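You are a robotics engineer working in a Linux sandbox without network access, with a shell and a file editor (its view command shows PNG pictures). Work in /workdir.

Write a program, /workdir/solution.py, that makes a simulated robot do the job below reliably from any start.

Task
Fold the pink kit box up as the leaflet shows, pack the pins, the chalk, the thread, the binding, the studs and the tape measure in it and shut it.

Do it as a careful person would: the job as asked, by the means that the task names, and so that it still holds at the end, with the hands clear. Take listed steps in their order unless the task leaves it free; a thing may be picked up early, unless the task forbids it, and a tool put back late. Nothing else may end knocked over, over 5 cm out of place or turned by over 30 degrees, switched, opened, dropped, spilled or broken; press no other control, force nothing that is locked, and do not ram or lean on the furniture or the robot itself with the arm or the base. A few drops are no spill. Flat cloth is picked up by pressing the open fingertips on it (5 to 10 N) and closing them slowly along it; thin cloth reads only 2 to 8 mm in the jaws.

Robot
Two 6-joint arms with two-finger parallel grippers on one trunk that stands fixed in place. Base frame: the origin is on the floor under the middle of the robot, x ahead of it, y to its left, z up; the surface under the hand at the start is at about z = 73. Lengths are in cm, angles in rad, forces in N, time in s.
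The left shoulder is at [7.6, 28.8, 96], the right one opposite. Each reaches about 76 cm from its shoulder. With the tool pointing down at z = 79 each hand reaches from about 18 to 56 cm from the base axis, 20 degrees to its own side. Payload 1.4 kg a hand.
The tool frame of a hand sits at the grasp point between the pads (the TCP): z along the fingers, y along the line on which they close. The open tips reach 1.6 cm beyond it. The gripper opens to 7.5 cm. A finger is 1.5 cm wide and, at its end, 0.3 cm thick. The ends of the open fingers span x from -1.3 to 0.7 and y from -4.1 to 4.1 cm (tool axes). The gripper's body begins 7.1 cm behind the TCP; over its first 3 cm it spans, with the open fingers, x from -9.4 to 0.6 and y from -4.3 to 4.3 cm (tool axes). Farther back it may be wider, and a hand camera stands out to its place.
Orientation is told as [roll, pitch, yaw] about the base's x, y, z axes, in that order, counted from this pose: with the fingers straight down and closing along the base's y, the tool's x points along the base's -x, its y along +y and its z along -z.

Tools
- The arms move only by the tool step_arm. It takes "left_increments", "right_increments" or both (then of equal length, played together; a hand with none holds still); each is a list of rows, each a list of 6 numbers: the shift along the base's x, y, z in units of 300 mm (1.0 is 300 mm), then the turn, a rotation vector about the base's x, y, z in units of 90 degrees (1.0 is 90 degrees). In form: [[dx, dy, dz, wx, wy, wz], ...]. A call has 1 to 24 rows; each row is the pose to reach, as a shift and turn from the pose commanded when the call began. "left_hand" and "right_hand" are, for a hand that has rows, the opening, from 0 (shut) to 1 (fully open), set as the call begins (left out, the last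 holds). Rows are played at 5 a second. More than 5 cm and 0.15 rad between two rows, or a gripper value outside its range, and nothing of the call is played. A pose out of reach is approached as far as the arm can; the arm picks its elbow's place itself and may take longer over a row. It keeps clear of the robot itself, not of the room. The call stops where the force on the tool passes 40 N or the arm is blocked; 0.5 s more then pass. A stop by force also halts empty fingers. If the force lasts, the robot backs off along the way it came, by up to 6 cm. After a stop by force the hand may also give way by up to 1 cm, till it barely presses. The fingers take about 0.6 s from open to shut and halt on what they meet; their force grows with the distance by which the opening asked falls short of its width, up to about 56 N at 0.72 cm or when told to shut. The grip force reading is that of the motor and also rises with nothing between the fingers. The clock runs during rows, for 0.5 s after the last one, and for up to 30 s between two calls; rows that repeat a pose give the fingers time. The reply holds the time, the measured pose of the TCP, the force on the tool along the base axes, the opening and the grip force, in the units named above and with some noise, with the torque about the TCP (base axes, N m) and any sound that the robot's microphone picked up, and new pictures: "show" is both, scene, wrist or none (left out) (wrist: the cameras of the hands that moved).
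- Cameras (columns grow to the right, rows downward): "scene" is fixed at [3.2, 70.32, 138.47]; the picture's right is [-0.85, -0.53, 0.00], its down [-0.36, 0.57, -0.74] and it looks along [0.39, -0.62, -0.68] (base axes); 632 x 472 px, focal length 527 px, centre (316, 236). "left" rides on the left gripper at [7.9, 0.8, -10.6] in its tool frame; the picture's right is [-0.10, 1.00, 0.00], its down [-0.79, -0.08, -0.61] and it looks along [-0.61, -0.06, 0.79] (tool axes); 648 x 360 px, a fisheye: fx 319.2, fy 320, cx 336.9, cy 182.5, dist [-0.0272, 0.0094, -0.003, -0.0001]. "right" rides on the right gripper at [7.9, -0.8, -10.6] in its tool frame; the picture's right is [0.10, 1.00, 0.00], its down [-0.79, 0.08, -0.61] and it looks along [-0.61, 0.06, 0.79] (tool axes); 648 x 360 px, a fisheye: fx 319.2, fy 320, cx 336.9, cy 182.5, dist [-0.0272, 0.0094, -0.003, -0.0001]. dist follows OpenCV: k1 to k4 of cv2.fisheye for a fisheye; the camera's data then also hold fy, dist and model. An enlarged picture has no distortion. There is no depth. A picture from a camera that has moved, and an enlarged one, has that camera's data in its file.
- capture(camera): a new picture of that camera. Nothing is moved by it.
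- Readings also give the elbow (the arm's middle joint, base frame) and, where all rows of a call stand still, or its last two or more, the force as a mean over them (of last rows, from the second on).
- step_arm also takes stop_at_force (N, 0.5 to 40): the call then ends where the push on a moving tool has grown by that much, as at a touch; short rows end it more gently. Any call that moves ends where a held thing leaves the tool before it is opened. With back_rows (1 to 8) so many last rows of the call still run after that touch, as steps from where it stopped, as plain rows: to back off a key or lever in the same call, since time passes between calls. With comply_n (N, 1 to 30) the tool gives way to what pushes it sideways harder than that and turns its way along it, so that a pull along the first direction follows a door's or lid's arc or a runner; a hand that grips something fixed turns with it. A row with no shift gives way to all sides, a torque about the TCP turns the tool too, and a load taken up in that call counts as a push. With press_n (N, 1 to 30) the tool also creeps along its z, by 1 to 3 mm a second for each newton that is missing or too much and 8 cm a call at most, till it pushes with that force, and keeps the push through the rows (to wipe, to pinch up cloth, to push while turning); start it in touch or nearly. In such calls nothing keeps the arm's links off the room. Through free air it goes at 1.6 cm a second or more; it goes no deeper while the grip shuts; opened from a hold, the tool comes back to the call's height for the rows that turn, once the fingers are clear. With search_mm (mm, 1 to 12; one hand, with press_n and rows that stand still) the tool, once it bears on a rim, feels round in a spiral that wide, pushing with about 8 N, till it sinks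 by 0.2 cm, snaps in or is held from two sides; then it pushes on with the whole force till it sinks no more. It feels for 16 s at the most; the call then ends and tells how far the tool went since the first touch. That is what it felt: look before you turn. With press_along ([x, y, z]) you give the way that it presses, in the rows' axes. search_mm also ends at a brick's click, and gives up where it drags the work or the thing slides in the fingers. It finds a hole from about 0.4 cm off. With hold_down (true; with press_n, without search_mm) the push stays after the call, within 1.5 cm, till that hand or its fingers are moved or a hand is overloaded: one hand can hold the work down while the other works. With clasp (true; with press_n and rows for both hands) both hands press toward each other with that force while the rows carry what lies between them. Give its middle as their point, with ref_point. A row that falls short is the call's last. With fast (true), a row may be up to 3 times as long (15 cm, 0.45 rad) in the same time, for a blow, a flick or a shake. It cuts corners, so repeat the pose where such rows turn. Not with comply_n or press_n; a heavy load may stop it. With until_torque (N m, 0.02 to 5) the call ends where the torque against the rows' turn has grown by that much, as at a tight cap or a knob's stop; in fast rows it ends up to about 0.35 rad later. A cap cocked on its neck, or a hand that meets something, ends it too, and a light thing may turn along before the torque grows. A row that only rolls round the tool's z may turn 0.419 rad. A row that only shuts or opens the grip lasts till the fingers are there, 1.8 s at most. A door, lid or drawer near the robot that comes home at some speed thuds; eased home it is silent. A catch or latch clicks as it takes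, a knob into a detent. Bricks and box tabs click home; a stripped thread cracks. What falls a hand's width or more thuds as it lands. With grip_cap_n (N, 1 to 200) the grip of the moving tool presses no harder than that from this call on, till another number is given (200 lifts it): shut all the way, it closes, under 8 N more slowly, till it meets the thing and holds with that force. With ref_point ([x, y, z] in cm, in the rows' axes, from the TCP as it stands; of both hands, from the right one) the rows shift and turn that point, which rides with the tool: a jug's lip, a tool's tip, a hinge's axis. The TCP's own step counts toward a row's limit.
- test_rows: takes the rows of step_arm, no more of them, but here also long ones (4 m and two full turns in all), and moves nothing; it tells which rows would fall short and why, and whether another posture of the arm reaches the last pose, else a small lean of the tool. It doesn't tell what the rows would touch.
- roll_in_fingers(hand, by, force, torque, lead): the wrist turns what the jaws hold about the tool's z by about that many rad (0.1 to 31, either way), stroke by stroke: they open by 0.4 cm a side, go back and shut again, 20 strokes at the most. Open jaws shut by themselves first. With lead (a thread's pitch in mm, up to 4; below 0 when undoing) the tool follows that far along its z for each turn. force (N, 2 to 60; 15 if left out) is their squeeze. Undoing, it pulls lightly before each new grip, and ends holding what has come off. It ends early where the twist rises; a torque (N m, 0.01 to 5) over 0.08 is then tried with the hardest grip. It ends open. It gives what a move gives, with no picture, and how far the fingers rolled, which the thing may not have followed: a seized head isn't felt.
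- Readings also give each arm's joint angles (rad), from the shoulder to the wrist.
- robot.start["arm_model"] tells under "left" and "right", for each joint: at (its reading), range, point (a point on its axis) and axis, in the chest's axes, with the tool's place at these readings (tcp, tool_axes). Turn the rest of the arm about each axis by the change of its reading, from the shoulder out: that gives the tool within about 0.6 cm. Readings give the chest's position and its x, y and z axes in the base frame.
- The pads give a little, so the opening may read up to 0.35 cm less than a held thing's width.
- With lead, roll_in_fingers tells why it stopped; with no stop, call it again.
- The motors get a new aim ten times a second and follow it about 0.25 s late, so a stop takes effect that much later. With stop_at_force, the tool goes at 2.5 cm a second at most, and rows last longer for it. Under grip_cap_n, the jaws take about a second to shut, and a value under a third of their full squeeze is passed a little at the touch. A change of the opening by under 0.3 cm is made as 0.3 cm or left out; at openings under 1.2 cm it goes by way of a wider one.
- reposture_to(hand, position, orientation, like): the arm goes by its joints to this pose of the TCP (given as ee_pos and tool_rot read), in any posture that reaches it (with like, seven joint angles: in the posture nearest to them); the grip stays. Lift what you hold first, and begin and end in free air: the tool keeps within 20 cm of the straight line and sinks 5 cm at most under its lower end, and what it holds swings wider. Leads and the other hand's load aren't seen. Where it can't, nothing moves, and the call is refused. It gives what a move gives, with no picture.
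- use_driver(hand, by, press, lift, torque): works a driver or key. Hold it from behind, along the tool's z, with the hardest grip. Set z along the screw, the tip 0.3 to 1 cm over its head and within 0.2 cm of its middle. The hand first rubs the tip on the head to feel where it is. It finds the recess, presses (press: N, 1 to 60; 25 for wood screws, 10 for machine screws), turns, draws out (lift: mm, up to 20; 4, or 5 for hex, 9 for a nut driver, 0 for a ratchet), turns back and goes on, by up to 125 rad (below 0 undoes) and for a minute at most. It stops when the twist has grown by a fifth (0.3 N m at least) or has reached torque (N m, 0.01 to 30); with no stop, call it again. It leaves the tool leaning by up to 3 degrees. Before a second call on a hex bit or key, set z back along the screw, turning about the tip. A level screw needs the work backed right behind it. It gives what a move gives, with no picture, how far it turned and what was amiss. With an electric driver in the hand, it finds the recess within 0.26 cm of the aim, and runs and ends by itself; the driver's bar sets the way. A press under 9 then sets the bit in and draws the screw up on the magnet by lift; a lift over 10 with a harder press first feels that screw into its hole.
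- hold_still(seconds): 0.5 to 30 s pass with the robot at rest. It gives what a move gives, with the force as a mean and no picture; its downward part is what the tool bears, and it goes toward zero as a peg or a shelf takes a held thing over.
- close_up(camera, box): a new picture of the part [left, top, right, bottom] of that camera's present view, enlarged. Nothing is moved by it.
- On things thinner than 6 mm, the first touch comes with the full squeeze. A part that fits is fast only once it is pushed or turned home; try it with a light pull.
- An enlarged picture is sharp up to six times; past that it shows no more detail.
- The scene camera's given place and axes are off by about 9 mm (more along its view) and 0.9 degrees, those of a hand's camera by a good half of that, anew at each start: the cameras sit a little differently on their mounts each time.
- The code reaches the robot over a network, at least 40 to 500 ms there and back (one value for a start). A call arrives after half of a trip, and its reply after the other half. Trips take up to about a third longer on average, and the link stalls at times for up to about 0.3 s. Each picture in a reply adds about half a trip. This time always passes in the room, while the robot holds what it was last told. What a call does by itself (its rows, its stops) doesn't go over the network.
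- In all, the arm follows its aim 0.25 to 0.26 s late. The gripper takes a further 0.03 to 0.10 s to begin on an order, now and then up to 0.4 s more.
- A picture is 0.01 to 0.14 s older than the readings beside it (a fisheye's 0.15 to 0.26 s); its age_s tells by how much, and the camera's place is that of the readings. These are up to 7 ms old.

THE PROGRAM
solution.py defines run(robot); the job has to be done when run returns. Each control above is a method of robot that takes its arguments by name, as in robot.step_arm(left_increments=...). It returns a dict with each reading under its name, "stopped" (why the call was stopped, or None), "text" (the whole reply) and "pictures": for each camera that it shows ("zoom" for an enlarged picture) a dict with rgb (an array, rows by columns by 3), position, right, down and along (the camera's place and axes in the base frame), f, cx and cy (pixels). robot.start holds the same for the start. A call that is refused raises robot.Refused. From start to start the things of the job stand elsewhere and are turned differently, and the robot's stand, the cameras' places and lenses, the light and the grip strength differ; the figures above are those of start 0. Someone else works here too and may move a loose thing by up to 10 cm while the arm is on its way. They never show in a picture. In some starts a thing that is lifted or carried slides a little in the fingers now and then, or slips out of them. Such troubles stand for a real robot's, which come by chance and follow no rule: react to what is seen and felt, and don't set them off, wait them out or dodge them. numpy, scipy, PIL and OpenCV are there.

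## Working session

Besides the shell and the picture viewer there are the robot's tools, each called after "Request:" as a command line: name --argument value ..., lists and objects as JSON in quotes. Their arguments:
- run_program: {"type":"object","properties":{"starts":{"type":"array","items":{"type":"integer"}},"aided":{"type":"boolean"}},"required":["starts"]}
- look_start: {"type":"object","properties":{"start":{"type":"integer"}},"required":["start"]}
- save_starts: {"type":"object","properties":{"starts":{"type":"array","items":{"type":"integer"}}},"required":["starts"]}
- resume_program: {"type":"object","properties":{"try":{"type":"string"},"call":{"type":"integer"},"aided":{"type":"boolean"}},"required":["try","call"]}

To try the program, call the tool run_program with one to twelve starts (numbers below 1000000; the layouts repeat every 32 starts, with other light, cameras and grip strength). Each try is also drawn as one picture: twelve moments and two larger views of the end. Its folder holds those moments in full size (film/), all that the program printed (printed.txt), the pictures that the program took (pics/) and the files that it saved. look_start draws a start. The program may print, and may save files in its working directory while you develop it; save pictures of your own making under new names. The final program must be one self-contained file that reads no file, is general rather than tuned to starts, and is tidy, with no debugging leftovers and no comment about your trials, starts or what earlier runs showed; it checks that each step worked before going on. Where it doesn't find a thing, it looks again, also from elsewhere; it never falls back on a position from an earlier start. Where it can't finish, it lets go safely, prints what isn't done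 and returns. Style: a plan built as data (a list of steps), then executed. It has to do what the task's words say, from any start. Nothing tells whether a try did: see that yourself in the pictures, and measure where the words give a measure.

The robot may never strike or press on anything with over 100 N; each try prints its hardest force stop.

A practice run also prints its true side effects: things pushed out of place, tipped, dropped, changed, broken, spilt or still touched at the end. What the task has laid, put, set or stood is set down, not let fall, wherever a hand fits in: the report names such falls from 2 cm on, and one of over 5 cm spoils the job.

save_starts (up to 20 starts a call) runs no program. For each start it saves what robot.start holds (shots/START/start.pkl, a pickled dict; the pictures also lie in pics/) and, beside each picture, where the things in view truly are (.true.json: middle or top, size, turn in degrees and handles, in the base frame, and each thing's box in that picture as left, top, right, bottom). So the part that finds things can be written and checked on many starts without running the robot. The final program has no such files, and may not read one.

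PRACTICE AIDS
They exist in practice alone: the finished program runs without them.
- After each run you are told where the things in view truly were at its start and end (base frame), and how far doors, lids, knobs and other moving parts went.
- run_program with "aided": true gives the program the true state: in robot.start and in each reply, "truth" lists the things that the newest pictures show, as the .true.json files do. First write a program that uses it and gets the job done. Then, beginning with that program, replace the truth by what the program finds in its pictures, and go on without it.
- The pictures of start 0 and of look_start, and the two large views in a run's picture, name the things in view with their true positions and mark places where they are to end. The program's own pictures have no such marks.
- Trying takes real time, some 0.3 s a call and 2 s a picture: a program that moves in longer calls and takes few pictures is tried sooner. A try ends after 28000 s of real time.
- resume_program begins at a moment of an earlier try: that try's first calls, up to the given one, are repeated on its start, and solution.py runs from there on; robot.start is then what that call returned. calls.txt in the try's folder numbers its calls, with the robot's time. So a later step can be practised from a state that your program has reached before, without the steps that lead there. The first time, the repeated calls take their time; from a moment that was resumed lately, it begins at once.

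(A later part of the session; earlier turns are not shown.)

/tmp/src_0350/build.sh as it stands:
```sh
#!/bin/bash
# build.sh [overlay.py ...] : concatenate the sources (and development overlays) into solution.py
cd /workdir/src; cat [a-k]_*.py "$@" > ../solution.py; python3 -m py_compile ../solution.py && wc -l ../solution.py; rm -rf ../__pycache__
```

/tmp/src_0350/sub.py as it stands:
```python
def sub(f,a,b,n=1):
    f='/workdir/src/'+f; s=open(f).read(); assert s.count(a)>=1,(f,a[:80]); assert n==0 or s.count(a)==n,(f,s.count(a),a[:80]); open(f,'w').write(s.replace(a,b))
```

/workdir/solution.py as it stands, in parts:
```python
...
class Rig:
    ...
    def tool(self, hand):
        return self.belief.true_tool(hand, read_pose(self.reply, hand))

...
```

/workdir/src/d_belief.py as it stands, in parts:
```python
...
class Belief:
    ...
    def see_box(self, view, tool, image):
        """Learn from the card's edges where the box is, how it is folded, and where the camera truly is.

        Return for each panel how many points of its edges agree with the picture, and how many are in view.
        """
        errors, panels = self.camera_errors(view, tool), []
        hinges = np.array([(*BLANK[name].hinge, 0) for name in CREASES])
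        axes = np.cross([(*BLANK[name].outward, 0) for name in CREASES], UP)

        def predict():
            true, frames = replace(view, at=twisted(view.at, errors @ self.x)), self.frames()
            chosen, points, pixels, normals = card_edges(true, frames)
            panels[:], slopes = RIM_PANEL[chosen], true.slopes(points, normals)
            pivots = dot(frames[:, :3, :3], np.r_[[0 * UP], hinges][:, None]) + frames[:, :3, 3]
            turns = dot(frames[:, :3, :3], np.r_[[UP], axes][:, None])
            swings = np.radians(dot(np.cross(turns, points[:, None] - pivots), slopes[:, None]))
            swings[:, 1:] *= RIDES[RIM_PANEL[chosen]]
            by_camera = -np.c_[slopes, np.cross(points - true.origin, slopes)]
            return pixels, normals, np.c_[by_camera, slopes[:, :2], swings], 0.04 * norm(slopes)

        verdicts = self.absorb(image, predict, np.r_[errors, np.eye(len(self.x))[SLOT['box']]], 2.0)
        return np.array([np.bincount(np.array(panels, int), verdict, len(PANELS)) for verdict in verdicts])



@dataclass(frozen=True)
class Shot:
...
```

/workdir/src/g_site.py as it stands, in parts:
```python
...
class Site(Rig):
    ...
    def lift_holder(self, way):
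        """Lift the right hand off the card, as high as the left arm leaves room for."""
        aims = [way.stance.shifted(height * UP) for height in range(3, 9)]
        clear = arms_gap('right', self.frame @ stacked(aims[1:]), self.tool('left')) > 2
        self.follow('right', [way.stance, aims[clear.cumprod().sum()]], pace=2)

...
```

```bash
cd /workdir/src; python3 - <<'E'
from sub import sub
sub('g_site.py',"self.tool('left')) > 2\n","self.tool('left')) > 3\n")
sub('d_belief.py',"for verdict in verdicts])\n\n\n\n@dataclass","for verdict in verdicts])\n\n\n@dataclass")
E
./build.sh; cd ..; python3 -m pyflakes solution.py 2>&1 | head; awk 'length>145' solution.py | wc -l; awk '{ if (length>m) m=length } END {print m}' solution.py; grep -n "DEV\|truth" solution.py | head; cat src/z_dev.py
```

```text
2572 ../solution.py
python3.13: No module named pyflakes
0
143


# ================================================================ development overlay
import pickle, time, base64, zlib
np.set_printoptions(precision=1, suppress=True, linewidth=200)
TRUTH, SEEN, LOG = {}, {}, []
DEV = dict(verbose=1, resume=None, stop=None, zoom=())
_call, _see, _mended = Rig.call, Rig.see, Fit.mended
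def short(n): return ''.join(w[0] for w in n.split())
def dev_call(self, name, **kw):
    r = _call(self, name, **kw)
    for t in r.get('truth', []):
        n = t['name'].replace('pink kit box ', '').replace('lid wing', 'wing'); TRUTH[n] = t; SEEN[n] = self.reply['time']
    if 'click' in r['text'] or 'thud' in r['text']: note(self, [l for l in r['text'].split('\n') if 'click' in l or 'thud' in l])
    if name == 'step_arm' and (r['stopped'] or 'short' in r['text']): note(self, 'STOP', r['stopped'], [l[:150] for l in r['text'].split('\n') if 'short' in l])
    return r
def note(rig, *a): print(f"{rig.reply['time']:.0f}", *a, file=open('detail.txt', 'a'))
def dev_mended(self, shots, worked):
    f = _mended(self, shots, worked); DEV['fit'] = f"{f.share:.2f}" + ('' if f is self else ' MENDED') + ''.join(f' !{short(n)}{a:.0f}/{s:.0f}' for n, a, s in zip(PANELS, f.agree, f.shown) if s > 10 and a < .5 * s); return f
Fit.mended = dev_mended
def status(rig):
    t = TRUTH.get('pink kit box'); s = rig.belief.spot; o = f'({s[0]:.0f},{s[1]:.0f},{wrap(s[2]):.0f})'
    if t:
        e = s - [*t['centre'][:2], t['yaw']]; e[2] = wrap(e[2]); o += f' e{e}' + (f" tilt{t['tilt']}" if t['tilt'] else '')
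    for n, a in rig.belief.angles.items():
        v = TRUTH.get(n, {}).get('now', np.nan); fresh = SEEN.get(n, -9) > rig.reply['time'] - 3
        if fresh and abs(a - v) > 6 or abs(a - rig.told.get(n, 0)) > 3.5 or (fresh and abs(v - rig.told.get(n + '!', 0)) > 3.5):
            o += f" {short(n)}={a:.0f}/{v:.0f}{'' if fresh else '?'}"; rig.told[n] = a
            if fresh: rig.told[n + '!'] = v
    return o
def dev_see(self, shots, doubts=()):
    b = self.belief.copy()
    try: return _see(self, shots, doubts)
    finally:
        note(self, 'see', ''.join(s.view.camera[0] for s in shots), DEV.get('fit'), status(self))
        LOG.append((self.reply['time'], b, [(replace(s.view, rgb=cv2.imencode('.png', s.view.rgb)[1]), s.tool, np.packbits(s.hidden)) for s in shots], doubts, self.belief.copy(), dict(TRUTH), dict(SEEN)))
        pickle.dump([(t, (b.x, b.P), [(v.__dict__, tl, h) for v, tl, h in s], d, (a.x, a.P), T, S) for t, b, s, d, a, T, S in LOG[-1:]][0], open('looks.pkl', 'ab')); LOG.clear()
Rig.call, Rig.see, Rig.told = dev_call, dev_see, {}
def peek(rig, tag, *hands, cams=('scene', 'left', 'right')):
    for c in cams: rig.call('capture', camera=c)
    t = TRUTH.get('pink kit box', {})
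    note(rig, ' *', tag, np.round((np.linalg.inv(rig.frame) @ [*t['centre'], 1])[:2], 1), t.get('yaw'), t.get('tilt') or '', ' '.join(f"{short(n)}={v['now']:.0f}" for n, v in TRUTH.items() if 'now' in v and SEEN[n] > rig.reply['time'] - 1.5 and any(k in n for k in DEV.get('only', ('',)))),
         *[f"{h[0]}: F{(rig.frame[:3, :3].T @ rig.reply[h + '_wrist_force']).round().astype(int)} w{rig.width(h)} off{(np.linalg.inv(rig.frame)[:3, :3] @ (read_pose(rig.reply, h) - rig.arms[h].aim.pose)[:3, 3])}" for h in hands])
def zoom(rig, name, size=34):
    p = View.of('scene', rig.call('capture', camera='scene')['pictures']['scene']); P = rig.frame[:3, 3] + 4 * UP
    u, v = p.project(P); w = min(315, p.focal[0] * size / 2 / norm(P - p.origin)); h = min(235, w * .75); u, v = np.clip(u, w, 632 - w), np.clip(v, h, 472 - h)
    cv2.imwrite(f"z{rig.reply['time']:05.0f}_{name}.png", rig.call('close_up', camera='scene', box=[int(u - w), int(v - h), int(u + w), int(v + h)])['pictures']['zoom']['rgb'][..., ::-1])
def save(rig, at, plan):
    rig.wait(.5)
    d = dict(at=at, first=plan[0].crease.split()[0], belief=(rig.belief.x, rig.belief.P), room=rig.room.__dict__, things=rig.things, packed=rig.packed, truth=TRUTH, time=rig.reply['time'],
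             arms={h: {**a.__dict__, 'aim': a.aim.__dict__} for h, a in rig.arms.items()})
    pickle.dump(d, open(f"state_{at:02d}_{rig.reply['time']:06.1f}.pkl", 'wb'))
class Stop(BaseException): pass
_prepare, _slide, _execute, _survey, _plan = Site.prepare, Site.slide, execute, Bench.survey, best_plan
def dev_prepare(self, steps):
    at = self.plan.index(steps[0])
    if DEV['stop'] is not None and at >= DEV['stop']: save(self, at, self.plan); raise Stop
    save(self, at, self.plan); t = self.reply['time']; way = _prepare(self, steps); c = way.choice
    if self.reply['time'] > t: save(self, at, self.plan)
    c = c[0] if isinstance(c, tuple) and isinstance(c[0], Section) else c; c = getattr(c, 'section', c); c = (np.round(c.origin, 1).tolist(), c.facing, c.pitch) if isinstance(c, Section) else c if len(str(c)) < 50 else ''
    note(self, '==', at, steps[0], c, f'{self.rate(way, self.frame[None])[0]:.1f}'); return way
def dev_slide(self, handle, path):
    note(self, 'slide', handle.choice and (handle.choice[0], handle.choice[1].section.pitch), path[0], path[-1]); _slide(self, handle, path)
def dev_execute(rig, plan):
    rig.plan = plan
    for s in plan[:DEV.get('at', DEV['resume']['at']) if DEV['resume'] else 0]: rig.worked |= Counter(s.outcome)
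    return _execute(rig, plan, DEV.get('at', DEV['resume']['at']) if DEV['resume'] else 0)
Site.prepare, Site.slide, execute = dev_prepare, dev_slide, dev_execute
def dev_survey(rig):
    d = DEV['resume']
    if not d: _survey(rig); note(rig, 'things', {n: (round(float(norm(s[:2] - TRUTH[n]['centre'][:2])), 1) if n in TRUTH else s) for n, (s, f) in rig.things.items()}); return
    rig.belief = Belief(*d['belief']); rig.room = Room.__new__(Room); rig.room.__dict__.update(d['room']); rig.things, rig.packed = d['things'], d['packed'] or {}; TRUTH.update(d['truth']); SEEN.update(dict.fromkeys(TRUTH, -9))
    for h, a in d['arms'].items(): rig.arms[h].__dict__.update(a, aim=Aim(**a['aim']))
    rig.told.update(rig.belief.angles); rig.told.update({n + '!': a for n, a in rig.belief.angles.items()})
def best_plan(rig):
    d = DEV['resume']; return make_plan(d['first'], OTHER[d['first']]) if d else _plan(rig)
Bench.survey = dev_survey
_run, _print = run, print
def print(*a, **k):
    _print(*a, **k)
    if 'file' not in k: _print(*a, file=open('detail.txt', 'a'))
def run(robot):
    try: _run(robot)
    except Stop: print('stopped')
    print('cpu', round(time.process_time()))
_move, _wait = Rig.move, Rig.wait
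def traced(rig): return getattr(rig, 'tracing', False)
def dev_move(self, hand, aims, **kw):
    try:
        _move(self, hand, aims, **kw); off = (read_pose(self.reply, hand) - self.arms[hand].aim.pose)[:3, 3]
        if kw.get('free'): print(hand[0], round(self.reply['time']), *off.round(2), *np.degrees(self.arms[hand].trim).round(2), *joints(hand, self.arms[hand].aim.pose).round(2), file=open('free.txt', 'a'))
    finally:
        if traced(self):
            import inspect; f = [x for x in inspect.stack()[1:] if x.function not in ('follow', 'grip', 'move')][0]
            if f.function not in ('fly',):
                peek(self, f"{f.function[:4]}:{f.lineno}", *DEV.get('hands', [hand]), cams=DEV.get('cams', ('scene', hand)))
                if DEV.get('zooms') and hand in DEV.get('zoomhand', HANDS): zoom(self, f'{f.lineno}', DEV['zooms'])
def dev_wait(self, s):
    _wait(self, s)
    if traced(self) and s > 1: peek(self, f'wait{s}', 'left', cams=DEV.get('cams', ('scene', 'left')))
Rig.move, Rig.wait = dev_move, dev_wait
_prep2 = Site.prepare
def dev_prepare2(self, steps):
    self.tracing = False
    if DEV.get('once') and self.__dict__.setdefault('begun', []).count(steps[0]) >= DEV['once']: save(self, self.plan.index(steps[0]), self.plan); raise Stop
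    way = _prep2(self, steps); self.__dict__.setdefault('begun', []).append(steps[0]); self.tracing = self.plan.index(steps[0]) in DEV.get('trace', ()); return way
Site.prepare = dev_prepare2
_spot = Bench.spot_thing
def dev_spot(self, name, views, miss, *a):
    ok = _spot(self, name, views, miss, *a)
    if hasattr(self, 'plan'):
        t = TRUTH.get(name); s = self.things.get(name, [0 * UP])[0]; fits = [round(f[0], 2) for v in views for f in find_thing(v, THINGS[name], self.foot_at)]
        note(self, ' thing', name, ok, np.array(fits).round(2).tolist(), t and np.r_[s[:2] - t['centre'][:2], wrap(2 * (s[2] - t['yaw'])) / 2 * (not THINGS[name].round)], t and t['tilt'] or '', self.packed.get(name, ''))
    return ok
Bench.spot_thing = dev_spot
_fly = Rig.fly
def dev_fly(self, hand, goal, width=None, floor=0):
    try: _fly(self, hand, goal, width, floor)
    except Trouble as t:
        if 'no free way' in str(t):
            pickle.dump(dict(belief=(self.belief.x, self.belief.P), room=self.room and self.room.__dict__, packed=self.packed, things=self.things, reply={k: v for k, v in self.reply.items() if k != 'pictures'}, hand=hand, goal=goal, floor=floor), open(f"noway_{self.reply['time']:06.1f}.pkl", 'wb'))
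        raise
Rig.fly = dev_fly
_call3 = Rig.call
def dev_call3(self, name, **kw):
    r = _call3(self, name, **kw)
    if DEV.get('calls') and name != 'capture':
        rows = {k[0]: len(v) for k, v in kw.items() if 'increments' in k}
        note(self, '  call', name[:4], rows, *[f"| {h[0]} z{self.reply[h + '_ee_pos'][2]:.1f} F{np.round(self.reply[h + '_wrist_force']).astype(int)} cmd-{twist_to(read_pose(self.reply, h), self.arms[h].command) * [1, 1, 1, 57, 57, 57] if h[0] not in rows else ''}" for h in HANDS])
    return r
Rig.call = dev_call3
_straddle = Handling.straddle
def dev_straddle(self, rig, hold):
    p = _straddle(self, rig, hold); note(rig, ' rise', round((p.pose - self.pick(rig, hold).pose)[2, 3], 2), 'room', round(self.finger_room(rig, hold), 1), (rig.tool(hold.hand) - p.pose)[:3, 3].round(2).tolist()); return p
Handling.straddle = dev_straddle
```

Request:
run_program --starts '[129,130,131,132,133,134,135,136,137,138,139,140]'

```text
start 129: the program ran to its end; ended at 1525 s after 633 calls; force stops 0; side effects: none; picture: runs/112_start129/film.png
truly, at the start (base frame, cm): pink kit box middle [35.0, 8.5, 73.1], turned -21.0 degrees; pins middle [28.5, -37.2, 74.8], turned 121.0 degrees; pink kit box inside top [35.0, 8.6, 73.3], turned -21.0 degrees; chalk middle [32.2, -24.6, 74.7], turned 111.0 degrees; thread middle [44.6, -29.1, 74.8], turned 125.0 degrees; binding middle [40.2, -20.5, 74.8], turned 114.0 degrees; studs middle [24.2, -28.6, 74.8], turned 117.0 degrees; tape measure middle [36.4, -33.0, 74.8], turned 117.0 degrees; pink kit box front wall middle [31.2, -1.4, 73.1], turned to -0.0 degrees (shut 90.0, open 0.0); pink kit box wall top middle [30.2, -4.0, 73.1], turned to -0.0 degrees (shut 90.0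, open 0.0); pink kit box inner wall middle [29.2, -6.5, 73.1], turned to -0.0 degrees (shut 90.0, open 0.0); pink kit box left front ear middle [18.9, 3.1, 73.1], turned to -0.0 degrees (shut 90.0, open 0.0); pink kit box left side middle [22.8, 13.1, 73.1], turned to 0.0 degrees (shut 90.0, open 0.0); pink kit box right front ear middle [43.3, -6.3, 73.1], turned to -0.0 degrees (shut 90.0, open 0.0); pink kit box right side middle [47.2, 3.8, 73.1], turned to 0.0 degrees (shut 90.0, open 0.0); pink kit box back wall middle [38.7, 18.3, 73.1], turned to -0.0 degrees (shut 90.0, open 0.0)
truly, at the end (base frame, cm): small work board middle [34.4, -28.9, 73.4], turned 117.0 degrees; pink kit box back wall middle [34.1, 9.8, 75.6], turned to 87.4 degrees (shut 90.0, open 0.0); pink kit box wall top middle [35.4, -6.3, 78.0], turned to 83.0 degrees (shut 90.0, open 0.0); pink kit box front wall middle [35.4, -6.6, 75.6], turned to 89.4 degrees (shut 90.0, open 0.0); pink kit box inner wall middle [35.4, -5.9, 75.7], turned to 96.0 degrees (shut 90.0, open 0.0); pink kit box lid flap middle [35.3, -5.4, 75.8], turned to 86.3 degrees (shut 90.0, open 0.0); pink kit box lid middle [34.7, 2.3, 77.8], turned to 93.4 degrees (shut 90.0, open 0.0); pink kit box left back ear middle [26.2, 8.8, 75.6], turned to 89.4 degrees (shut 90.0, open 0.0); pink kit box right lid wing middle [44.8, 2.8, 76.0], turned to 93.0 degrees (shut 90.0, open 0.0); pink kit box right side middle [45.4, 2.4, 75.6], turned to 90.1 degrees (shut 90.0, open 0.0)
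truly, parts that move: pink kit box front wall turns from 90 (shut) to 0 (open) degrees: -0 at the start, -0.4 to 90.6 on the way, 89.4 at the end; pink kit box wall top turns from 90 (shut) to 0 (open) degrees: -0 at the start, -0.8 to 84.4 on the way, 83 at the end; pink kit box inner wall turns from 90 (shut) to 0 (open) degrees: -0 at the start, -0 to 126.8 on the way, 96 at the end; pink kit box left front ear turns from 90 (shut) to 0 (open) degrees: -0 at the start, -19.5 to 147.3 on the way, 89.6 at the end; pink kit box left side turns from 90 (shut) to 0 (open) degrees: 0 at the start, 0 to 144.5 on the way, 89.6 at the end; pink kit box right front ear turns from 90 (shut) to 0 (open) degrees: -0 at the start, -18.8 to 154.2 on the way, 89.6 at the end; pink kit box right side turns from 90 (shut) to 0 (open) degrees: 0 at the start, 0 to 144.3 on the way, 90.1 at the end; pink kit box back wall turns from 90 (shut) to 0 (open) degrees: -0 at the start, -1.6 to 90.5 on the way, 87.4 at the end
The box is folded, packed and shut.

start 130: the program ran to its end; ended at 1799 s after 735 calls; force stops 0; side effects: none; picture: runs/112_start130/film.png
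truly, at the start (base frame, cm): pink kit box middle [33.4, 25.7, 73.1], turned 11.0 degrees; pins middle [65.4, 2.1, 74.8], turned -80.0 degrees; pink kit box inside top [33.4, 25.9, 73.3], turned 11.0 degrees; chalk middle [57.4, -8.3, 74.7], turned -90.0 degrees; thread middle [47.5, 0.4, 74.8], turned -76.0 degrees; binding middle [48.4, -9.2, 74.8], turned -87.0 degrees; studs middle [66.3, -7.4, 74.8], turned -84.0 degrees; tape measure middle [56.4, 1.0, 74.8], turned -84.0 degrees; pink kit box left front ear middle [22.8, 12.6, 73.1], turned to -0.0 degrees (shut 90.0, open 0.0); pink kit box front wall middle [35.5, 15.3, 73.1], turned to -0.0 degrees (shut 90.0, open 0.0); pink kit box left side middle [20.6, 23.1, 73.1], turned to 0.0 degrees (shut 90.0, open 0.0); pink kit box wall top middle [36.1, 12.7, 73.1], turned to -0.0 degrees (shut 90.0, open 0.0); pink kit box inner wall middle [36.6, 10.0, 73.1], turned to -0.0 degrees (shut 90.0, open 0.0); pink kit box left back ear middle [18.6, 33.5, 73.1], turned to 0.0 degrees (shut 90.0, open 0.0); pink kit box back wall middle [31.4, 36.1, 73.1], turned to -0.0 degrees (shut 90.0, open 0.0); pink kit box right front ear middle [48.4, 17.8, 73.1], turned to -0.0 degrees (shut 90.0, open 0.0)
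truly, at the end (base frame, cm): pink kit box middle [30.4, 7.8, 73.1], turned 43.0 degrees; pins middle [28.1, 1.1, 74.2], turned -48.0 degrees; pink kit box inside top [30.3, 7.9, 73.3], turned 43.0 degrees; chalk middle [32.1, 14.6, 74.1], turned -48.0 degrees; thread middle [36.8, 9.6, 74.2], turned -47.0 degrees; binding middle [23.5, 6.3, 74.2], turned 132.0 degrees; studs middle [32.5, 5.3, 74.2], turned -5.0 degrees; tape measure middle [56.1, -1.3, 74.8], turned -77.0 degrees; small work board middle [57.1, -5.8, 73.4], turned -77.0 degrees; pink kit box wall top middle [35.7, 2.0, 78.0], turned to 83.5 degrees (shut 90.0, open 0.0); pink kit box front wall middle [36.0, 1.8, 75.6], turned to 89.4 degrees (shut 90.0, open 0.0); pink kit box inner wall middle [35.5, 2.3, 75.7], turned to 95.6 degrees (shut 90.0, open 0.0); pink kit box right side middle [38.3, 15.0, 75.6], turned to 90.1 degrees (shut 90.0, open 0.0); pink kit box right back ear middle [30.8, 19.1, 75.5], turned to 85.3 degrees (shut 90.0, open 0.0); pink kit box left side middle [22.5, 0.6, 75.6], turned to 89.2 degrees (shut 90.0, open 0.0); pink kit box back wall middle [23.3, 15.6, 73.2], turned to 0.0 degrees (shut 90.0, open 0.0)
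truly, parts that move: pink kit box left front ear turns from 90 (shut) to 0 (open) degrees: -0 at the start, -17.1 to 147.5 on the way, 89.6 at the end; pink kit box front wall turns from 90 (shut) to 0 (open) degrees: -0 at the start, -0.3 to 90.6 on the way, 89.4 at the end; pink kit box left side turns from 90 (shut) to 0 (open) degrees: 0 at the start, 0 to 143.6 on the way, 89.2 at the end; pink kit box wall top turns from 90 (shut) to 0 (open) degrees: -0 at the start, -0.7 to 84.4 on the way, 83.5 at the end; pink kit box inner wall turns from 90 (shut) to 0 (open) degrees: -0 at the start, -0 to 126.8 on the way, 95.6 at the end; pink kit box left back ear turns from 90 (shut) to 0 (open) degrees: 0 at the start, -17.5 to 147.4 on the way, 85.5 at the end; pink kit box back wall turns from 90 (shut) to 0 (open) degrees: -0 at the start, -2 to 1.7 on the way, 0 at the end; pink kit box right front ear turns from 90 (shut) to 0 (open) degrees: -0 at the start, -19.8 to 154.5 on the way, 89.6 at the end
While fetching the pins: the pins lay elsewhere
While packing the tape measure: the tape measure lay elsewhere
While drawing back: no free way for the left arm
While drawing back: no free way for the left arm
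While drawing back: no free way for the left arm
While packing the tape measure: no free way for the left arm
While drawing back: no free way for the left arm
While drawing back: no free way for the left arm
While drawing back: no free way for the left arm
While packing the tape measure: no free way for the left arm
While drawing back: no free way for the left arm
While drawing back: no free way for the left arm
While drawing back: no free way for the left arm
While packing the tape measure: no free way for the left arm
While drawing back: no free way for the left arm
While drawing back: no free way for the left arm
While drawing back: no free way for the left arm
While packing the tape measure: no free way for the left arm
While drawing back: no free way for the left arm
While drawing back: no free way for the left arm
While drawing back: no free way for the left arm
While packing the tape measure: no free way for the left arm
While drawing back: no free way for the left arm
While drawing back: no free way for the left arm
While drawing back: no free way for the left arm
While packing the tape measure: no free way for the left arm
While drawing back: no free way for the left arm
While drawing back: no free way for the left arm
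While drawing back: no free way for the left arm
While packing the tape measure: no free way for the left arm
While drawing back: no free way for the left arm
While drawing back: no free way for the left arm
While drawing back: no free way for the left arm
Not done: packing the tape measure, raising the back wall, shutting the lid

start 131: the program ran to its end; ended at 2057 s after 817 calls; force stops 0; side effects: none; picture: runs/112_start131/film.png
truly, at the start (base frame, cm): pink kit box middle [35.7, 22.5, 73.1], turned -50.0 degrees; pins middle [30.2, -7.4, 74.8], turned 30.0 degrees; pink kit box inside top [35.9, 22.6, 73.3], turned -50.0 degrees; chalk middle [42.8, -11.2, 74.7], turned 20.0 degrees; thread middle [38.2, -23.5, 74.8], turned 34.0 degrees; binding middle [46.8, -19.2, 74.8], turned 23.0 degrees; studs middle [38.8, -3.1, 74.8], turned 26.0 degrees; tape measure middle [34.4, -15.3, 74.8], turned 26.0 degrees; small work board middle [38.5, -13.3, 73.4], turned 26.0 degrees; pink kit box inner wall middle [23.4, 12.3, 73.1], turned to -0.0 degrees (shut 90.0, open 0.0); pink kit box wall top middle [25.5, 14.0, 73.1], turned to -0.0 degrees (shut 90.0, open 0.0); pink kit box front wall middle [27.6, 15.7, 73.1], turned to -0.0 degrees (shut 90.0, open 0.0); pink kit box right front ear middle [35.8, 5.6, 73.1], turned to -0.0 degrees (shut 90.0, open 0.0); pink kit box left front ear middle [19.1, 25.7, 73.1], turned to -0.0 degrees (shut 90.0, open 0.0); pink kit box right side middle [44.1, 12.5, 73.1], turned to 0.0 degrees (shut 90.0, open 0.0); pink kit box left side middle [27.4, 32.6, 73.1], turned to 0.0 degrees (shut 90.0, open 0.0)
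truly, at the end (base frame, cm): pink kit box middle [31.1, 13.8, 73.1], turned 8.0 degrees; pink kit box back wall middle [30.0, 22.0, 75.6], turned to 87.4 degrees (shut 90.0, open 0.0); pink kit box lid middle [31.0, 14.5, 77.9], turned to 92.9 degrees (shut 90.0, open 0.0); pink kit box right side middle [41.6, 15.2, 75.6], turned to 90.1 degrees (shut 90.0, open 0.0); pink kit box left back ear middle [22.2, 20.5, 75.6], turned to 89.4 degrees (shut 90.0, open 0.0); small work board middle [38.5, -13.3, 73.4], turned 26.0 degrees; pink kit box wall top middle [32.1, 6.0, 78.0], turned to 82.7 degrees (shut 90.0, open 0.0); pink kit box lid flap middle [32.0, 6.8, 75.9], turned to 86.7 degrees (shut 90.0, open 0.0); pink kit box left lid wing middle [21.0, 12.9, 76.1], turned to 92.4 degrees (shut 90.0, open 0.0); pink kit box inner wall middle [32.1, 6.4, 75.7], turned to 96.4 degrees (shut 90.0, open 0.0); pink kit box front wall middle [32.2, 5.7, 75.6], turned to 89.4 degrees (shut 90.0, open 0.0); pink kit box left side middle [20.5, 12.4, 75.6], turned to 89.8 degrees (shut 90.0, open 0.0)
truly, parts that move: pink kit box inner wall turns from 90 (shut) to 0 (open) degrees: -0 at the start, -0 to 126.2 on the way, 96.4 at the end; pink kit box wall top turns from 90 (shut) to 0 (open) degrees: -0 at the start, -0.5 to 83.9 on the way, 82.7 at the end; pink kit box front wall turns from 90 (shut) to 0 (open) degrees: -0 at the start, -0.2 to 90.6 on the way, 89.4 at the end; pink kit box right front ear turns from 90 (shut) to 0 (open) degrees: -0 at the start, -20.6 to 154.5 on the way, 89.6 at the end; pink kit box left front ear turns from 90 (shut) to 0 (open) degrees: -0 at the start, -16.9 to 146.9 on the way, 89.6 at the end; pink kit box right side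 turns from 90 (shut) to 0 (open) degrees: 0 at the start, 0 to 145 on the way, 90.1 at the end; pink kit box left side turns from 90 (shut) to 0 (open) degrees: 0 at the start, 0 to 143.5 on the way, 89.8 at the end; pink kit box back wall turns from 90 (shut) to 0 (open) degrees: -0 at the start, -1.2 to 90.5 on the way, 87.4 at the end
While folding the right wing: the flap is not between the jaws
While packing the chalk: the chalk lay elsewhere
While packing the chalk: the chalk lay elsewhere
The box is folded, packed and shut.

start 132: the program ran to its end; ended at 2776 s after 1171 calls; force stops 2, the hardest at 40 N; side effects: none; picture: runs/112_start132/film.png
truly, at the start (base frame, cm): pink kit box middle [30.0, 17.3, 73.1], turned -55.0 degrees; pins middle [43.3, -11.4, 74.8], turned 114.0 degrees; pink kit box inside top [30.1, 17.4, 73.3], turned -55.0 degrees; chalk middle [48.6, 0.7, 74.7], turned 104.0 degrees; thread middle [60.3, -5.3, 74.8], turned 118.0 degrees; binding middle [57.0, 3.8, 74.8], turned 107.0 degrees; studs middle [40.1, -2.3, 74.8], turned 110.0 degrees; tape measure middle [51.7, -8.1, 74.8], turned 110.0 degrees; pink kit box back wall middle [38.7, 23.3, 73.1], turned to -0.0 degrees (shut 90.0, open 0.0); pink kit box left side middle [22.6, 28.1, 73.1], turned to 0.0 degrees (shut 90.0, open 0.0); pink kit box right side middle [37.4, 6.5, 73.1], turned to 0.0 degrees (shut 90.0, open 0.0); pink kit box left back ear middle [31.2, 34.0, 73.1], turned to 0.0 degrees (shut 90.0, open 0.0); pink kit box right back ear middle [46.0, 12.5, 73.1], turned to 0.0 degrees (shut 90.0, open 0.0); pink kit box front wall middle [21.2, 11.3, 73.1], turned to -0.0 degrees (shut 90.0, open 0.0); pink kit box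 lid middle [47.0, 29.0, 73.1], turned to 0.0 degrees (shut 90.0, open 0.0); pink kit box right front ear middle [28.5, 0.4, 73.1], turned to -0.0 degrees (shut 90.0, open 0.0)
truly, at the end (base frame, cm): pink kit box back wall middle [31.1, 22.8, 75.6], turned to 87.5 degrees (shut 90.0, open 0.0); pink kit box lid middle [32.3, 15.4, 77.6], turned to 94.9 degrees (shut 90.0, open 0.0); pink kit box right side middle [43.0, 16.4, 75.6], turned to 89.7 degrees (shut 90.0, open 0.0); pink kit box left back ear middle [23.3, 21.1, 75.6], turned to 89.4 degrees (shut 90.0, open 0.0); pink kit box wall top middle [33.7, 6.9, 78.0], turned to 84.2 degrees (shut 90.0, open 0.0); pink kit box inner wall middle [33.7, 7.3, 75.7], turned to 94.9 degrees (shut 90.0, open 0.0); pink kit box left lid wing middle [22.4, 13.5, 75.8], turned to 92.6 degrees (shut 90.0, open 0.0); pink kit box front wall middle [33.8, 6.6, 75.6], turned to 89.4 degrees (shut 90.0, open 0.0); pink kit box left side middle [21.9, 12.9, 75.6], turned to 89.8 degrees (shut 90.0, open 0.0); kit box leaflet middle [57.5, 56.9, 86.3], turned -47.0 degrees; small work board middle [50.2, -3.8, 73.4], turned 110.0 degrees
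truly, parts that move: pink kit box back wall turns from 90 (shut) to 0 (open) degrees: -0 at the start, -0.9 to 90.5 on the way, 87.5 at the end; pink kit box left side turns from 90 (shut) to 0 (open) degrees: 0 at the start, 0 to 145.6 on the way, 89.8 at the end; pink kit box right side turns from 90 (shut) to 0 (open) degrees: 0 at the start, 0 to 144.1 on the way, 89.7 at the end; pink kit box left back ear turns from 90 (shut) to 0 (open) degrees: 0 at the start, -22.6 to 142.6 on the way, 89.4 at the end; pink kit box right back ear turns from 90 (shut) to 0 (open) degrees: 0 at the start, -18.7 to 154.1 on the way, 89.4 at the end; pink kit box front wall turns from 90 (shut) to 0 (open) degrees: -0 at the start, -0.2 to 90.6 on the way, 89.4 at the end; pink kit box lid turns from 90 (shut) to 0 (open) degrees: 0 at the start, -0.3 to 94.9 on the way, 94.9 at the end; pink kit box right front ear turns from 90 (shut) to 0 (open) degrees: -0 at the start, -18.3 to 154.3 on the way, 89.6 at the end
While lifting the left side: stopped in row 9 (left hand): the force on the tool passed its limit at 40 N (the readings are from after the stop); the commanded pose is now the measured one
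While lifting the left side: stopped in row 5 (left hand): the force on the tool passed its limit at 40 N (the readings are from after the stop); the commanded pose is now the measured one
While raising the front wall: the arm fell short
While packing the binding: the binding lay elsewhere
While packing the tape measure: the tape measure lay elsewhere
While packing the tape measure: the jaws did not close on the tape measure
While packing the tape measure: the tape measure lay elsewhere
While packing the tape measure: the tape measure slipped out
The box is folded, packed and shut.

start 133: the program ran to its end; ended at 2007 s after 732 calls; force stops 0; side effects: none; picture: runs/112_start133/film.png
truly, at the start (base frame, cm): pink kit box middle [32.2, 27.2, 73.1], turned -19.0 degrees; pins middle [26.8, -24.7, 74.8], turned 100.0 degrees; pink kit box inside top [32.3, 27.3, 73.3], turned -19.0 degrees; chalk middle [34.7, -14.2, 74.7], turned 90.0 degrees; thread middle [44.7, -22.8, 74.8], turned 104.0 degrees; binding middle [43.7, -13.2, 74.8], turned 93.0 degrees; studs middle [25.8, -15.2, 74.8], turned 96.0 degrees; tape measure middle [35.7, -23.5, 74.8], turned 96.0 degrees; pink kit box inner wall middle [27.1, 12.0, 73.1], turned to -0.0 degrees (shut 90.0, open 0.0); small work board middle [35.2, -19.0, 73.4], turned 96.0 degrees; pink kit box wall top middle [27.9, 14.6, 73.1], turned to -0.0 degrees (shut 90.0, open 0.0); pink kit box front wall middle [28.8, 17.2, 73.1], turned to -0.0 degrees (shut 90.0, open 0.0); pink kit box right front ear middle [41.1, 12.8, 73.1], turned to -0.0 degrees (shut 90.0, open 0.0); pink kit box left front ear middle [16.4, 21.2, 73.1], turned to -0.0 degrees (shut 90.0, open 0.0); pink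 kit box right side middle [44.6, 23.0, 73.1], turned to 0.0 degrees (shut 90.0, open 0.0); pink kit box left side middle [19.9, 31.4, 73.1], turned to 0.0 degrees (shut 90.0, open 0.0)
truly, at the end (base frame, cm): pink kit box middle [36.7, 9.5, 73.1], turned 8.0 degrees; pink kit box inside top [36.7, 9.6, 73.3], turned 8.0 degrees; pink kit box back wall middle [35.5, 17.6, 75.6], turned to 87.4 degrees (shut 90.0, open 0.0); pink kit box lid middle [36.6, 10.2, 77.8], turned to 93.3 degrees (shut 90.0, open 0.0); small work board middle [35.3, -19.0, 73.4], turned 96.0 degrees; pink kit box left back ear middle [27.7, 16.1, 75.6], turned to 89.4 degrees (shut 90.0, open 0.0); pink kit box right side middle [47.3, 11.0, 75.6], turned to 89.3 degrees (shut 90.0, open 0.0); pink kit box left lid wing middle [26.6, 8.4, 76.0], turned to 92.2 degrees (shut 90.0, open 0.0); pink kit box wall top middle [37.9, 1.7, 78.0], turned to 81.7 degrees (shut 90.0, open 0.0); pink kit box left side middle [26.2, 7.9, 75.6], turned to 89.7 degrees (shut 90.0, open 0.0); pink kit box lid flap middle [37.7, 2.5, 75.8], turned to 86.4 degrees (shut 90.0, open 0.0); pink kit box inner wall middle [37.8, 2.1, 75.7], turned to 97.3 degrees (shut 90.0, open 0.0); pink kit box front wall middle [37.9, 1.4, 75.6], turned to 89.5 degrees (shut 90.0, open 0.0)
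truly, parts that move: pink kit box inner wall turns from 90 (shut) to 0 (open) degrees: -0 at the start, -0 to 127.7 on the way, 97.3 at the end; pink kit box wall top turns from 90 (shut) to 0 (open) degrees: -0 at the start, -1.4 to 83.2 on the way, 81.7 at the end; pink kit box front wall turns from 90 (shut) to 0 (open) degrees: -0 at the start, -0.2 to 90.6 on the way, 89.5 at the end; pink kit box right front ear turns from 90 (shut) to 0 (open) degrees: -0 at the start, -19.8 to 154.1 on the way, 89.6 at the end; pink kit box left front ear turns from 90 (shut) to 0 (open) degrees: -0 at the start, -17.9 to 147.6 on the way, 89.6 at the end; pink kit box right side turns from 90 (shut) to 0 (open) degrees: 0 at the start, 0 to 144.7 on the way, 89.3 at the end; pink kit box left side turns from 90 (shut) to 0 (open) degrees: 0 at the start, 0 to 144.1 on the way, 89.7 at the end; pink kit box back wall turns from 90 (shut) to 0 (open) degrees: -0 at the start, -1.7 to 90.5 on the way, 87.4 at the end
While packing the chalk: the chalk lay elsewhere
The box is folded, packed and shut.

start 134: the program ran to its end; ended at 1664 s after 630 calls; force stops 0; side effects: none; picture: runs/112_start134/film.png
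truly, at the start (base frame, cm): pink kit box middle [33.5, 21.8, 73.1], turned -94.0 degrees; pins middle [47.3, -28.2, 74.8], turned 178.0 degrees; pink kit box inside top [33.7, 21.7, 73.3], turned -94.0 degrees; chalk middle [38.7, -18.2, 74.7], turned 168.0 degrees; thread middle [49.3, -10.3, 74.8], turned -178.0 degrees; binding middle [39.7, -9.3, 74.8], turned 171.0 degrees; studs middle [37.7, -27.1, 74.8], turned 174.0 degrees; tape measure middle [48.1, -19.3, 74.8], turned 174.0 degrees; pink kit box right side middle [32.6, 8.7, 73.1], turned to 0.0 degrees (shut 90.0, open 0.0); small work board middle [43.5, -18.7, 73.4], turned 174.0 degrees; pink kit box right back ear middle [43.1, 8.0, 73.1], turned to 0.0 degrees (shut 90.0, open 0.0); pink kit box right front ear middle [21.9, 9.5, 73.1], turned to -0.0 degrees (shut 90.0, open 0.0); pink kit box back wall middle [44.1, 21.0, 73.1], turned to -0.0 degrees (shut 90.0, open 0.0); pink kit box front wall middle [23.0, 22.5, 73.1], turned to -0.0 degrees (shut 90.0, open 0.0); pink kit box wall top middle [20.2, 22.7, 73.1], turned to -0.0 degrees (shut 90.0, open 0.0); pink kit box right lid wing middle [53.5, 8.2, 73.1], turned to 0.0 degrees (shut 90.0, open 0.0)
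truly, at the end (base frame, cm): pink kit box middle [37.0, 9.9, 73.1], turned 13.0 degrees; pink kit box inside top [36.9, 10.1, 73.3], turned 13.0 degrees; pink kit box back wall middle [35.2, 18.0, 75.6], turned to 87.4 degrees (shut 90.0, open 0.0); pink kit box lid middle [36.8, 10.6, 77.9], turned to 93.1 degrees (shut 90.0, open 0.0); small work board middle [43.5, -18.7, 73.4], turned 174.0 degrees; pink kit box left back ear middle [27.5, 15.8, 75.6], turned to 89.4 degrees (shut 90.0, open 0.0); pink kit box right side middle [47.4, 12.3, 75.6], turned to 89.4 degrees (shut 90.0, open 0.0); pink kit box left lid wing middle [27.0, 8.1, 76.0], turned to 92.5 degrees (shut 90.0, open 0.0); pink kit box wall top middle [38.7, 2.3, 78.0], turned to 82.4 degrees (shut 90.0, open 0.0); pink kit box left side middle [26.6, 7.6, 75.6], turned to 89.3 degrees (shut 90.0, open 0.0); pink kit box lid flap middle [38.5, 3.1, 75.8], turned to 86.6 degrees (shut 90.0, open 0.0); pink kit box inner wall middle [38.6, 2.6, 75.7], turned to 96.7 degrees (shut 90.0, open 0.0); pink kit box front wall middle [38.8, 1.9, 75.6], turned to 89.4 degrees (shut 90.0, open 0.0)
truly, parts that move: pink kit box right side turns from 90 (shut) to 0 (open) degrees: 0 at the start, 0 to 143.9 on the way, 89.4 at the end; pink kit box right back ear turns from 90 (shut) to 0 (open) degrees: 0 at the start, -18.2 to 155.2 on the way, 89.4 at the end; pink kit box right front ear turns from 90 (shut) to 0 (open) degrees: -0 at the start, -17.8 to 154.3 on the way, 89.6 at the end; pink kit box back wall turns from 90 (shut) to 0 (open) degrees: -0 at the start, -1.3 to 90.5 on the way, 87.4 at the end; pink kit box front wall turns from 90 (shut) to 0 (open) degrees: -0 at the start, -0.3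 to 90.6 on the way, 89.4 at the end; pink kit box wall top turns from 90 (shut) to 0 (open) degrees: -0 at the start, -0.9 to 83.6 on the way, 82.4 at the end; pink kit box right lid wing turns from 90 (shut) to 0 (open) degrees: 0 at the start, 0 to 156.5 on the way, 92.7 at the end; pink kit box left back ear turns from 90 (shut) to 0 (open) degrees: 0 at the start, -17.8 to 146.7 on the way, 89.4 at the end
The box is folded, packed and shut.

start 135: the program ran to its end; ended at 1655 s after 630 calls; force stops 0; side effects: none; picture: runs/112_start135/film.png
truly, at the start (base frame, cm): pink kit box middle [29.8, 8.8, 73.1], turned -71.0 degrees; pins middle [30.0, -22.8, 74.8], turned 62.0 degrees; pink kit box inside top [29.9, 8.8, 73.3], turned -71.0 degrees; chalk middle [42.7, -19.3, 74.7], turned 52.0 degrees; thread middle [45.4, -32.2, 74.8], turned 66.0 degrees; binding middle [50.4, -24.0, 74.8], turned 55.0 degrees; studs middle [35.1, -14.6, 74.8], turned 58.0 degrees; tape measure middle [37.8, -27.3, 74.8], turned 58.0 degrees; pink kit box front wall middle [19.8, 5.3, 73.1], turned to -0.0 degrees (shut 90.0, open 0.0); pink kit box right side middle [34.0, -3.6, 73.1], turned to 0.0 degrees (shut 90.0, open 0.0); pink kit box wall top middle [17.2, 4.4, 73.1], turned to -0.0 degrees (shut 90.0, open 0.0); pink kit box right front ear middle [23.9, -7.1, 73.1], turned to -0.0 degrees (shut 90.0, open 0.0); pink kit box inner wall middle [14.7, 3.5, 73.1], turned to -0.0 degrees (shut 90.0, open 0.0); pink kit box back wall middle [39.8, 12.2, 73.1], turned to -0.0 degrees (shut 90.0, open 0.0); pink kit box right back ear middle [44.0, -0.1, 73.1], turned to 0.0 degrees (shut 90.0, open 0.0); pink kit box left side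 middle [25.5, 21.1, 73.1], turned to 0.0 degrees (shut 90.0, open 0.0)
truly, at the end (base frame, cm): pink kit box middle [37.0, 7.0, 73.1], turned 4.0 degrees; pink kit box back wall middle [36.3, 15.3, 75.6], turned to 87.5 degrees (shut 90.0, open 0.0); small work board middle [40.2, -23.4, 73.4], turned 58.0 degrees; pink kit box lid middle [36.9, 7.7, 77.8], turned to 93.8 degrees (shut 90.0, open 0.0); pink kit box left back ear middle [28.4, 14.2, 75.6], turned to 89.4 degrees (shut 90.0, open 0.0); pink kit box right lid wing middle [47.0, 8.2, 75.9], turned to 92.4 degrees (shut 90.0, open 0.0); pink kit box right side middle [47.6, 7.8, 75.6], turned to 89.4 degrees (shut 90.0, open 0.0); pink kit box left lid wing middle [26.8, 6.7, 75.9], turned to 92.3 degrees (shut 90.0, open 0.0); pink kit box left side middle [26.3, 6.2, 75.6], turned to 89.4 degrees (shut 90.0, open 0.0); pink kit box wall top middle [37.6, -0.8, 78.0], turned to 82.3 degrees (shut 90.0, open 0.0); pink kit box lid flap middle [37.5, 0.0, 75.6], turned to 85.9 degrees (shut 90.0, open 0.0); pink kit box inner wall middle [37.5, -0.4, 75.7], turned to 96.8 degrees (shut 90.0, open 0.0); pink kit box front wall middle [37.6, -1.1, 75.6], turned to 89.4 degrees (shut 90.0, open 0.0)
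truly, parts that move: pink kit box front wall turns from 90 (shut) to 0 (open) degrees: -0 at the start, -0.3 to 90.7 on the way, 89.4 at the end; pink kit box right side turns from 90 (shut) to 0 (open) degrees: 0 at the start, 0 to 144.7 on the way, 89.4 at the end; pink kit box wall top turns from 90 (shut) to 0 (open) degrees: -0 at the start, -1.3 to 83.7 on the way, 82.3 at the end; pink kit box right front ear turns from 90 (shut) to 0 (open) degrees: -0 at the start, -19.8 to 154.5 on the way, 89.6 at the end; pink kit box inner wall turns from 90 (shut) to 0 (open) degrees: -0 at the start, -0.1 to 126.9 on the way, 96.8 at the end; pink kit box back wall turns from 90 (shut) to 0 (open) degrees: -0 at the start, -2.2 to 90.5 on the way, 87.5 at the end; pink kit box right back ear turns from 90 (shut) to 0 (open) degrees: 0 at the start, -20.2 to 140.9 on the way, 89.4 at the end; pink kit box left side turns from 90 (shut) to 0 (open) degrees: 0 at the start, 0 to 144.2 on the way, 89.4 at the end
The box is folded, packed and shut.

start 136: the program ran to its end; ended at 1563 s after 623 calls; force stops 0; side effects: none; picture: runs/112_start136/film.png
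truly, at the start (base frame, cm): pink kit box middle [36.0, 25.1, 73.1], turned 16.0 degrees; pins middle [38.5, -30.0, 74.8], turned 114.0 degrees; pink kit box inside top [36.0, 25.3, 73.3], turned 16.0 degrees; chalk middle [43.7, -18.0, 74.7], turned 104.0 degrees; thread middle [55.4, -24.0, 74.8], turned 118.0 degrees; binding middle [52.2, -15.0, 74.8], turned 107.0 degrees; studs middle [35.3, -21.0, 74.8], turned 110.0 degrees; tape measure middle [46.9, -26.8, 74.8], turned 110.0 degrees; pink kit box left front ear middle [26.5, 11.1, 73.1], turned to -0.0 degrees (shut 90.0, open 0.0); pink kit box inner wall middle [40.5, 9.8, 73.1], turned to -0.0 degrees (shut 90.0, open 0.0); pink kit box wall top middle [39.8, 12.4, 73.1], turned to -0.0 degrees (shut 90.0, open 0.0); pink kit box left side middle [23.5, 21.4, 73.1], turned to 0.0 degrees (shut 90.0, open 0.0); pink kit box front wall middle [39.0, 15.0, 73.1], turned to -0.0 degrees (shut 90.0, open 0.0); small work board middle [45.3, -22.5, 73.4], turned 110.0 degrees; pink kit box left back ear middle [20.5, 31.5, 73.1], turned to 0.0 degrees (shut 90.0, open 0.0); pink kit box right front ear middle [51.6, 18.5, 73.1], turned to -0.0 degrees (shut 90.0, open 0.0)
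truly, at the end (base frame, cm): pink kit box middle [35.6, 5.3, 73.1], turned 4.0 degrees; pink kit box inside top [35.6, 5.4, 73.3], turned 4.0 degrees; small work board middle [45.3, -22.5, 73.4], turned 110.0 degrees; pink kit box back wall middle [35.0, 13.5, 75.6], turned to 87.5 degrees (shut 90.0, open 0.0); pink kit box left back ear middle [27.1, 12.5, 75.6], turned to 89.4 degrees (shut 90.0, open 0.0); pink kit box lid middle [35.6, 6.0, 77.7], turned to 94.2 degrees (shut 90.0, open 0.0); pink kit box right lid wing middle [45.7, 6.5, 75.9], turned to 92.2 degrees (shut 90.0, open 0.0); pink kit box wall top middle [36.2, -2.6, 78.0], turned to 82.4 degrees (shut 90.0, open 0.0); pink kit box right side middle [46.3, 6.1, 75.6], turned to 89.5 degrees (shut 90.0, open 0.0); pink kit box front wall middle [36.3, -2.9, 75.6], turned to 89.4 degrees (shut 90.0, open 0.0); pink kit box inner wall middle [36.2, -2.2, 75.7], turned to 96.7 degrees (shut 90.0, open 0.0); pink kit box lid flap middle [36.2, -1.7, 75.5], turned to 85.5 degrees (shut 90.0, open 0.0); pink kit box left lid wing middle [25.5, 5.0, 75.9], turned to 92.1 degrees (shut 90.0, open 0.0); pink kit box left side middle [25.0, 4.5, 75.6], turned to 89.9 degrees (shut 90.0, open 0.0)
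truly, parts that move: pink kit box left front ear turns from 90 (shut) to 0 (open) degrees: -0 at the start, -14.8 to 147.2 on the way, 89.6 at the end; pink kit box inner wall turns from 90 (shut) to 0 (open) degrees: -0 at the start, -0.1 to 125.6 on the way, 96.7 at the end; pink kit box wall top turns from 90 (shut) to 0 (open) degrees: -0 at the start, -0.7 to 83.5 on the way, 82.4 at the end; pink kit box left side turns from 90 (shut) to 0 (open) degrees: 0 at the start, 0 to 143.1 on the way, 89.9 at the end; pink kit box front wall turns from 90 (shut) to 0 (open) degrees: -0 at the start, -0.3 to 90.7 on the way, 89.4 at the end; pink kit box left back ear turns from 90 (shut) to 0 (open) degrees: 0 at the start, -15.2 to 147.8 on the way, 89.4 at the end; pink kit box right front ear turns from 90 (shut) to 0 (open) degrees: -0 at the start, -19.8 to 154.9 on the way, 89.6 at the end; pink kit box back wall turns from 90 (shut) to 0 (open) degrees: -0 at the start, -1.5 to 90.5 on the way, 87.5 at the end
The box is folded, packed and shut.

start 137: the program ran to its end; ended at 1800 s after 694 calls; force stops 1, the hardest at 40 N; side effects: none; picture: runs/112_start137/film.png
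truly, at the start (base frame, cm): pink kit box middle [37.7, 15.1, 73.1], turned -76.0 degrees; pins middle [48.2, -16.6, 74.8], turned -49.0 degrees; pink kit box inside top [37.9, 15.1, 73.3], turned -76.0 degrees; chalk middle [46.8, -29.6, 74.7], turned -59.0 degrees; thread middle [33.8, -27.3, 74.8], turned -45.0 degrees; binding middle [39.6, -35.0, 74.8], turned -56.0 degrees; studs middle [54.0, -24.3, 74.8], turned -53.0 degrees; tape measure middle [41.1, -22.1, 74.8], turned -53.0 degrees; pink kit box right front ear middle [30.6, -0.2, 73.1], turned to -0.0 degrees (shut 90.0, open 0.0); pink kit box wall top middle [24.8, 11.8, 73.1], turned to -0.0 degrees (shut 90.0, open 0.0); pink kit box inner wall middle [22.2, 11.1, 73.1], turned to -0.0 degrees (shut 90.0, open 0.0); pink kit box front wall middle [27.5, 12.5, 73.1], turned to -0.0 degrees (shut 90.0, open 0.0); pink kit box right side middle [41.0, 2.4, 73.1], turned to 0.0 degrees (shut 90.0, open 0.0); small work board middle [43.9, -25.8, 73.4], turned -53.0 degrees; pink kit box left front ear middle [24.1, 25.1, 73.1], turned to -0.0 degrees (shut 90.0, open 0.0); pink kit box right back ear middle [51.2, 5.0, 73.1], turned to 0.0 degrees (shut 90.0, open 0.0)
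truly, at the end (base frame, cm): pink kit box middle [38.1, 3.7, 73.1], turned 1.0 degrees; pink kit box inside top [38.1, 3.9, 73.3], turned 1.0 degrees; small work board middle [43.9, -25.8, 73.4], turned -53.0 degrees; pink kit box back wall middle [37.9, 12.0, 75.6], turned to 87.5 degrees (shut 90.0, open 0.0); pink kit box left back ear middle [30.0, 11.4, 75.6], turned to 89.4 degrees (shut 90.0, open 0.0); pink kit box lid middle [38.1, 4.4, 77.7], turned to 94.2 degrees (shut 90.0, open 0.0); pink kit box wall top middle [38.2, -4.1, 78.0], turned to 80.9 degrees (shut 90.0, open 0.0); pink kit box front wall middle [38.2, -4.5, 75.6], turned to 89.5 degrees (shut 90.0, open 0.0); pink kit box inner wall middle [38.2, -3.7, 75.7], turned to 98.2 degrees (shut 90.0, open 0.0); pink kit box right side middle [48.7, 3.9, 75.6], turned to 89.5 degrees (shut 90.0, open 0.0); pink kit box lid flap middle [38.2, -3.3, 75.5], turned to 85.5 degrees (shut 90.0, open 0.0); pink kit box left lid wing middle [27.9, 4.0, 75.9], turned to 91.9 degrees (shut 90.0, open 0.0); pink kit box left side middle [27.4, 3.5, 75.6], turned to 89.5 degrees (shut 90.0, open 0.0)
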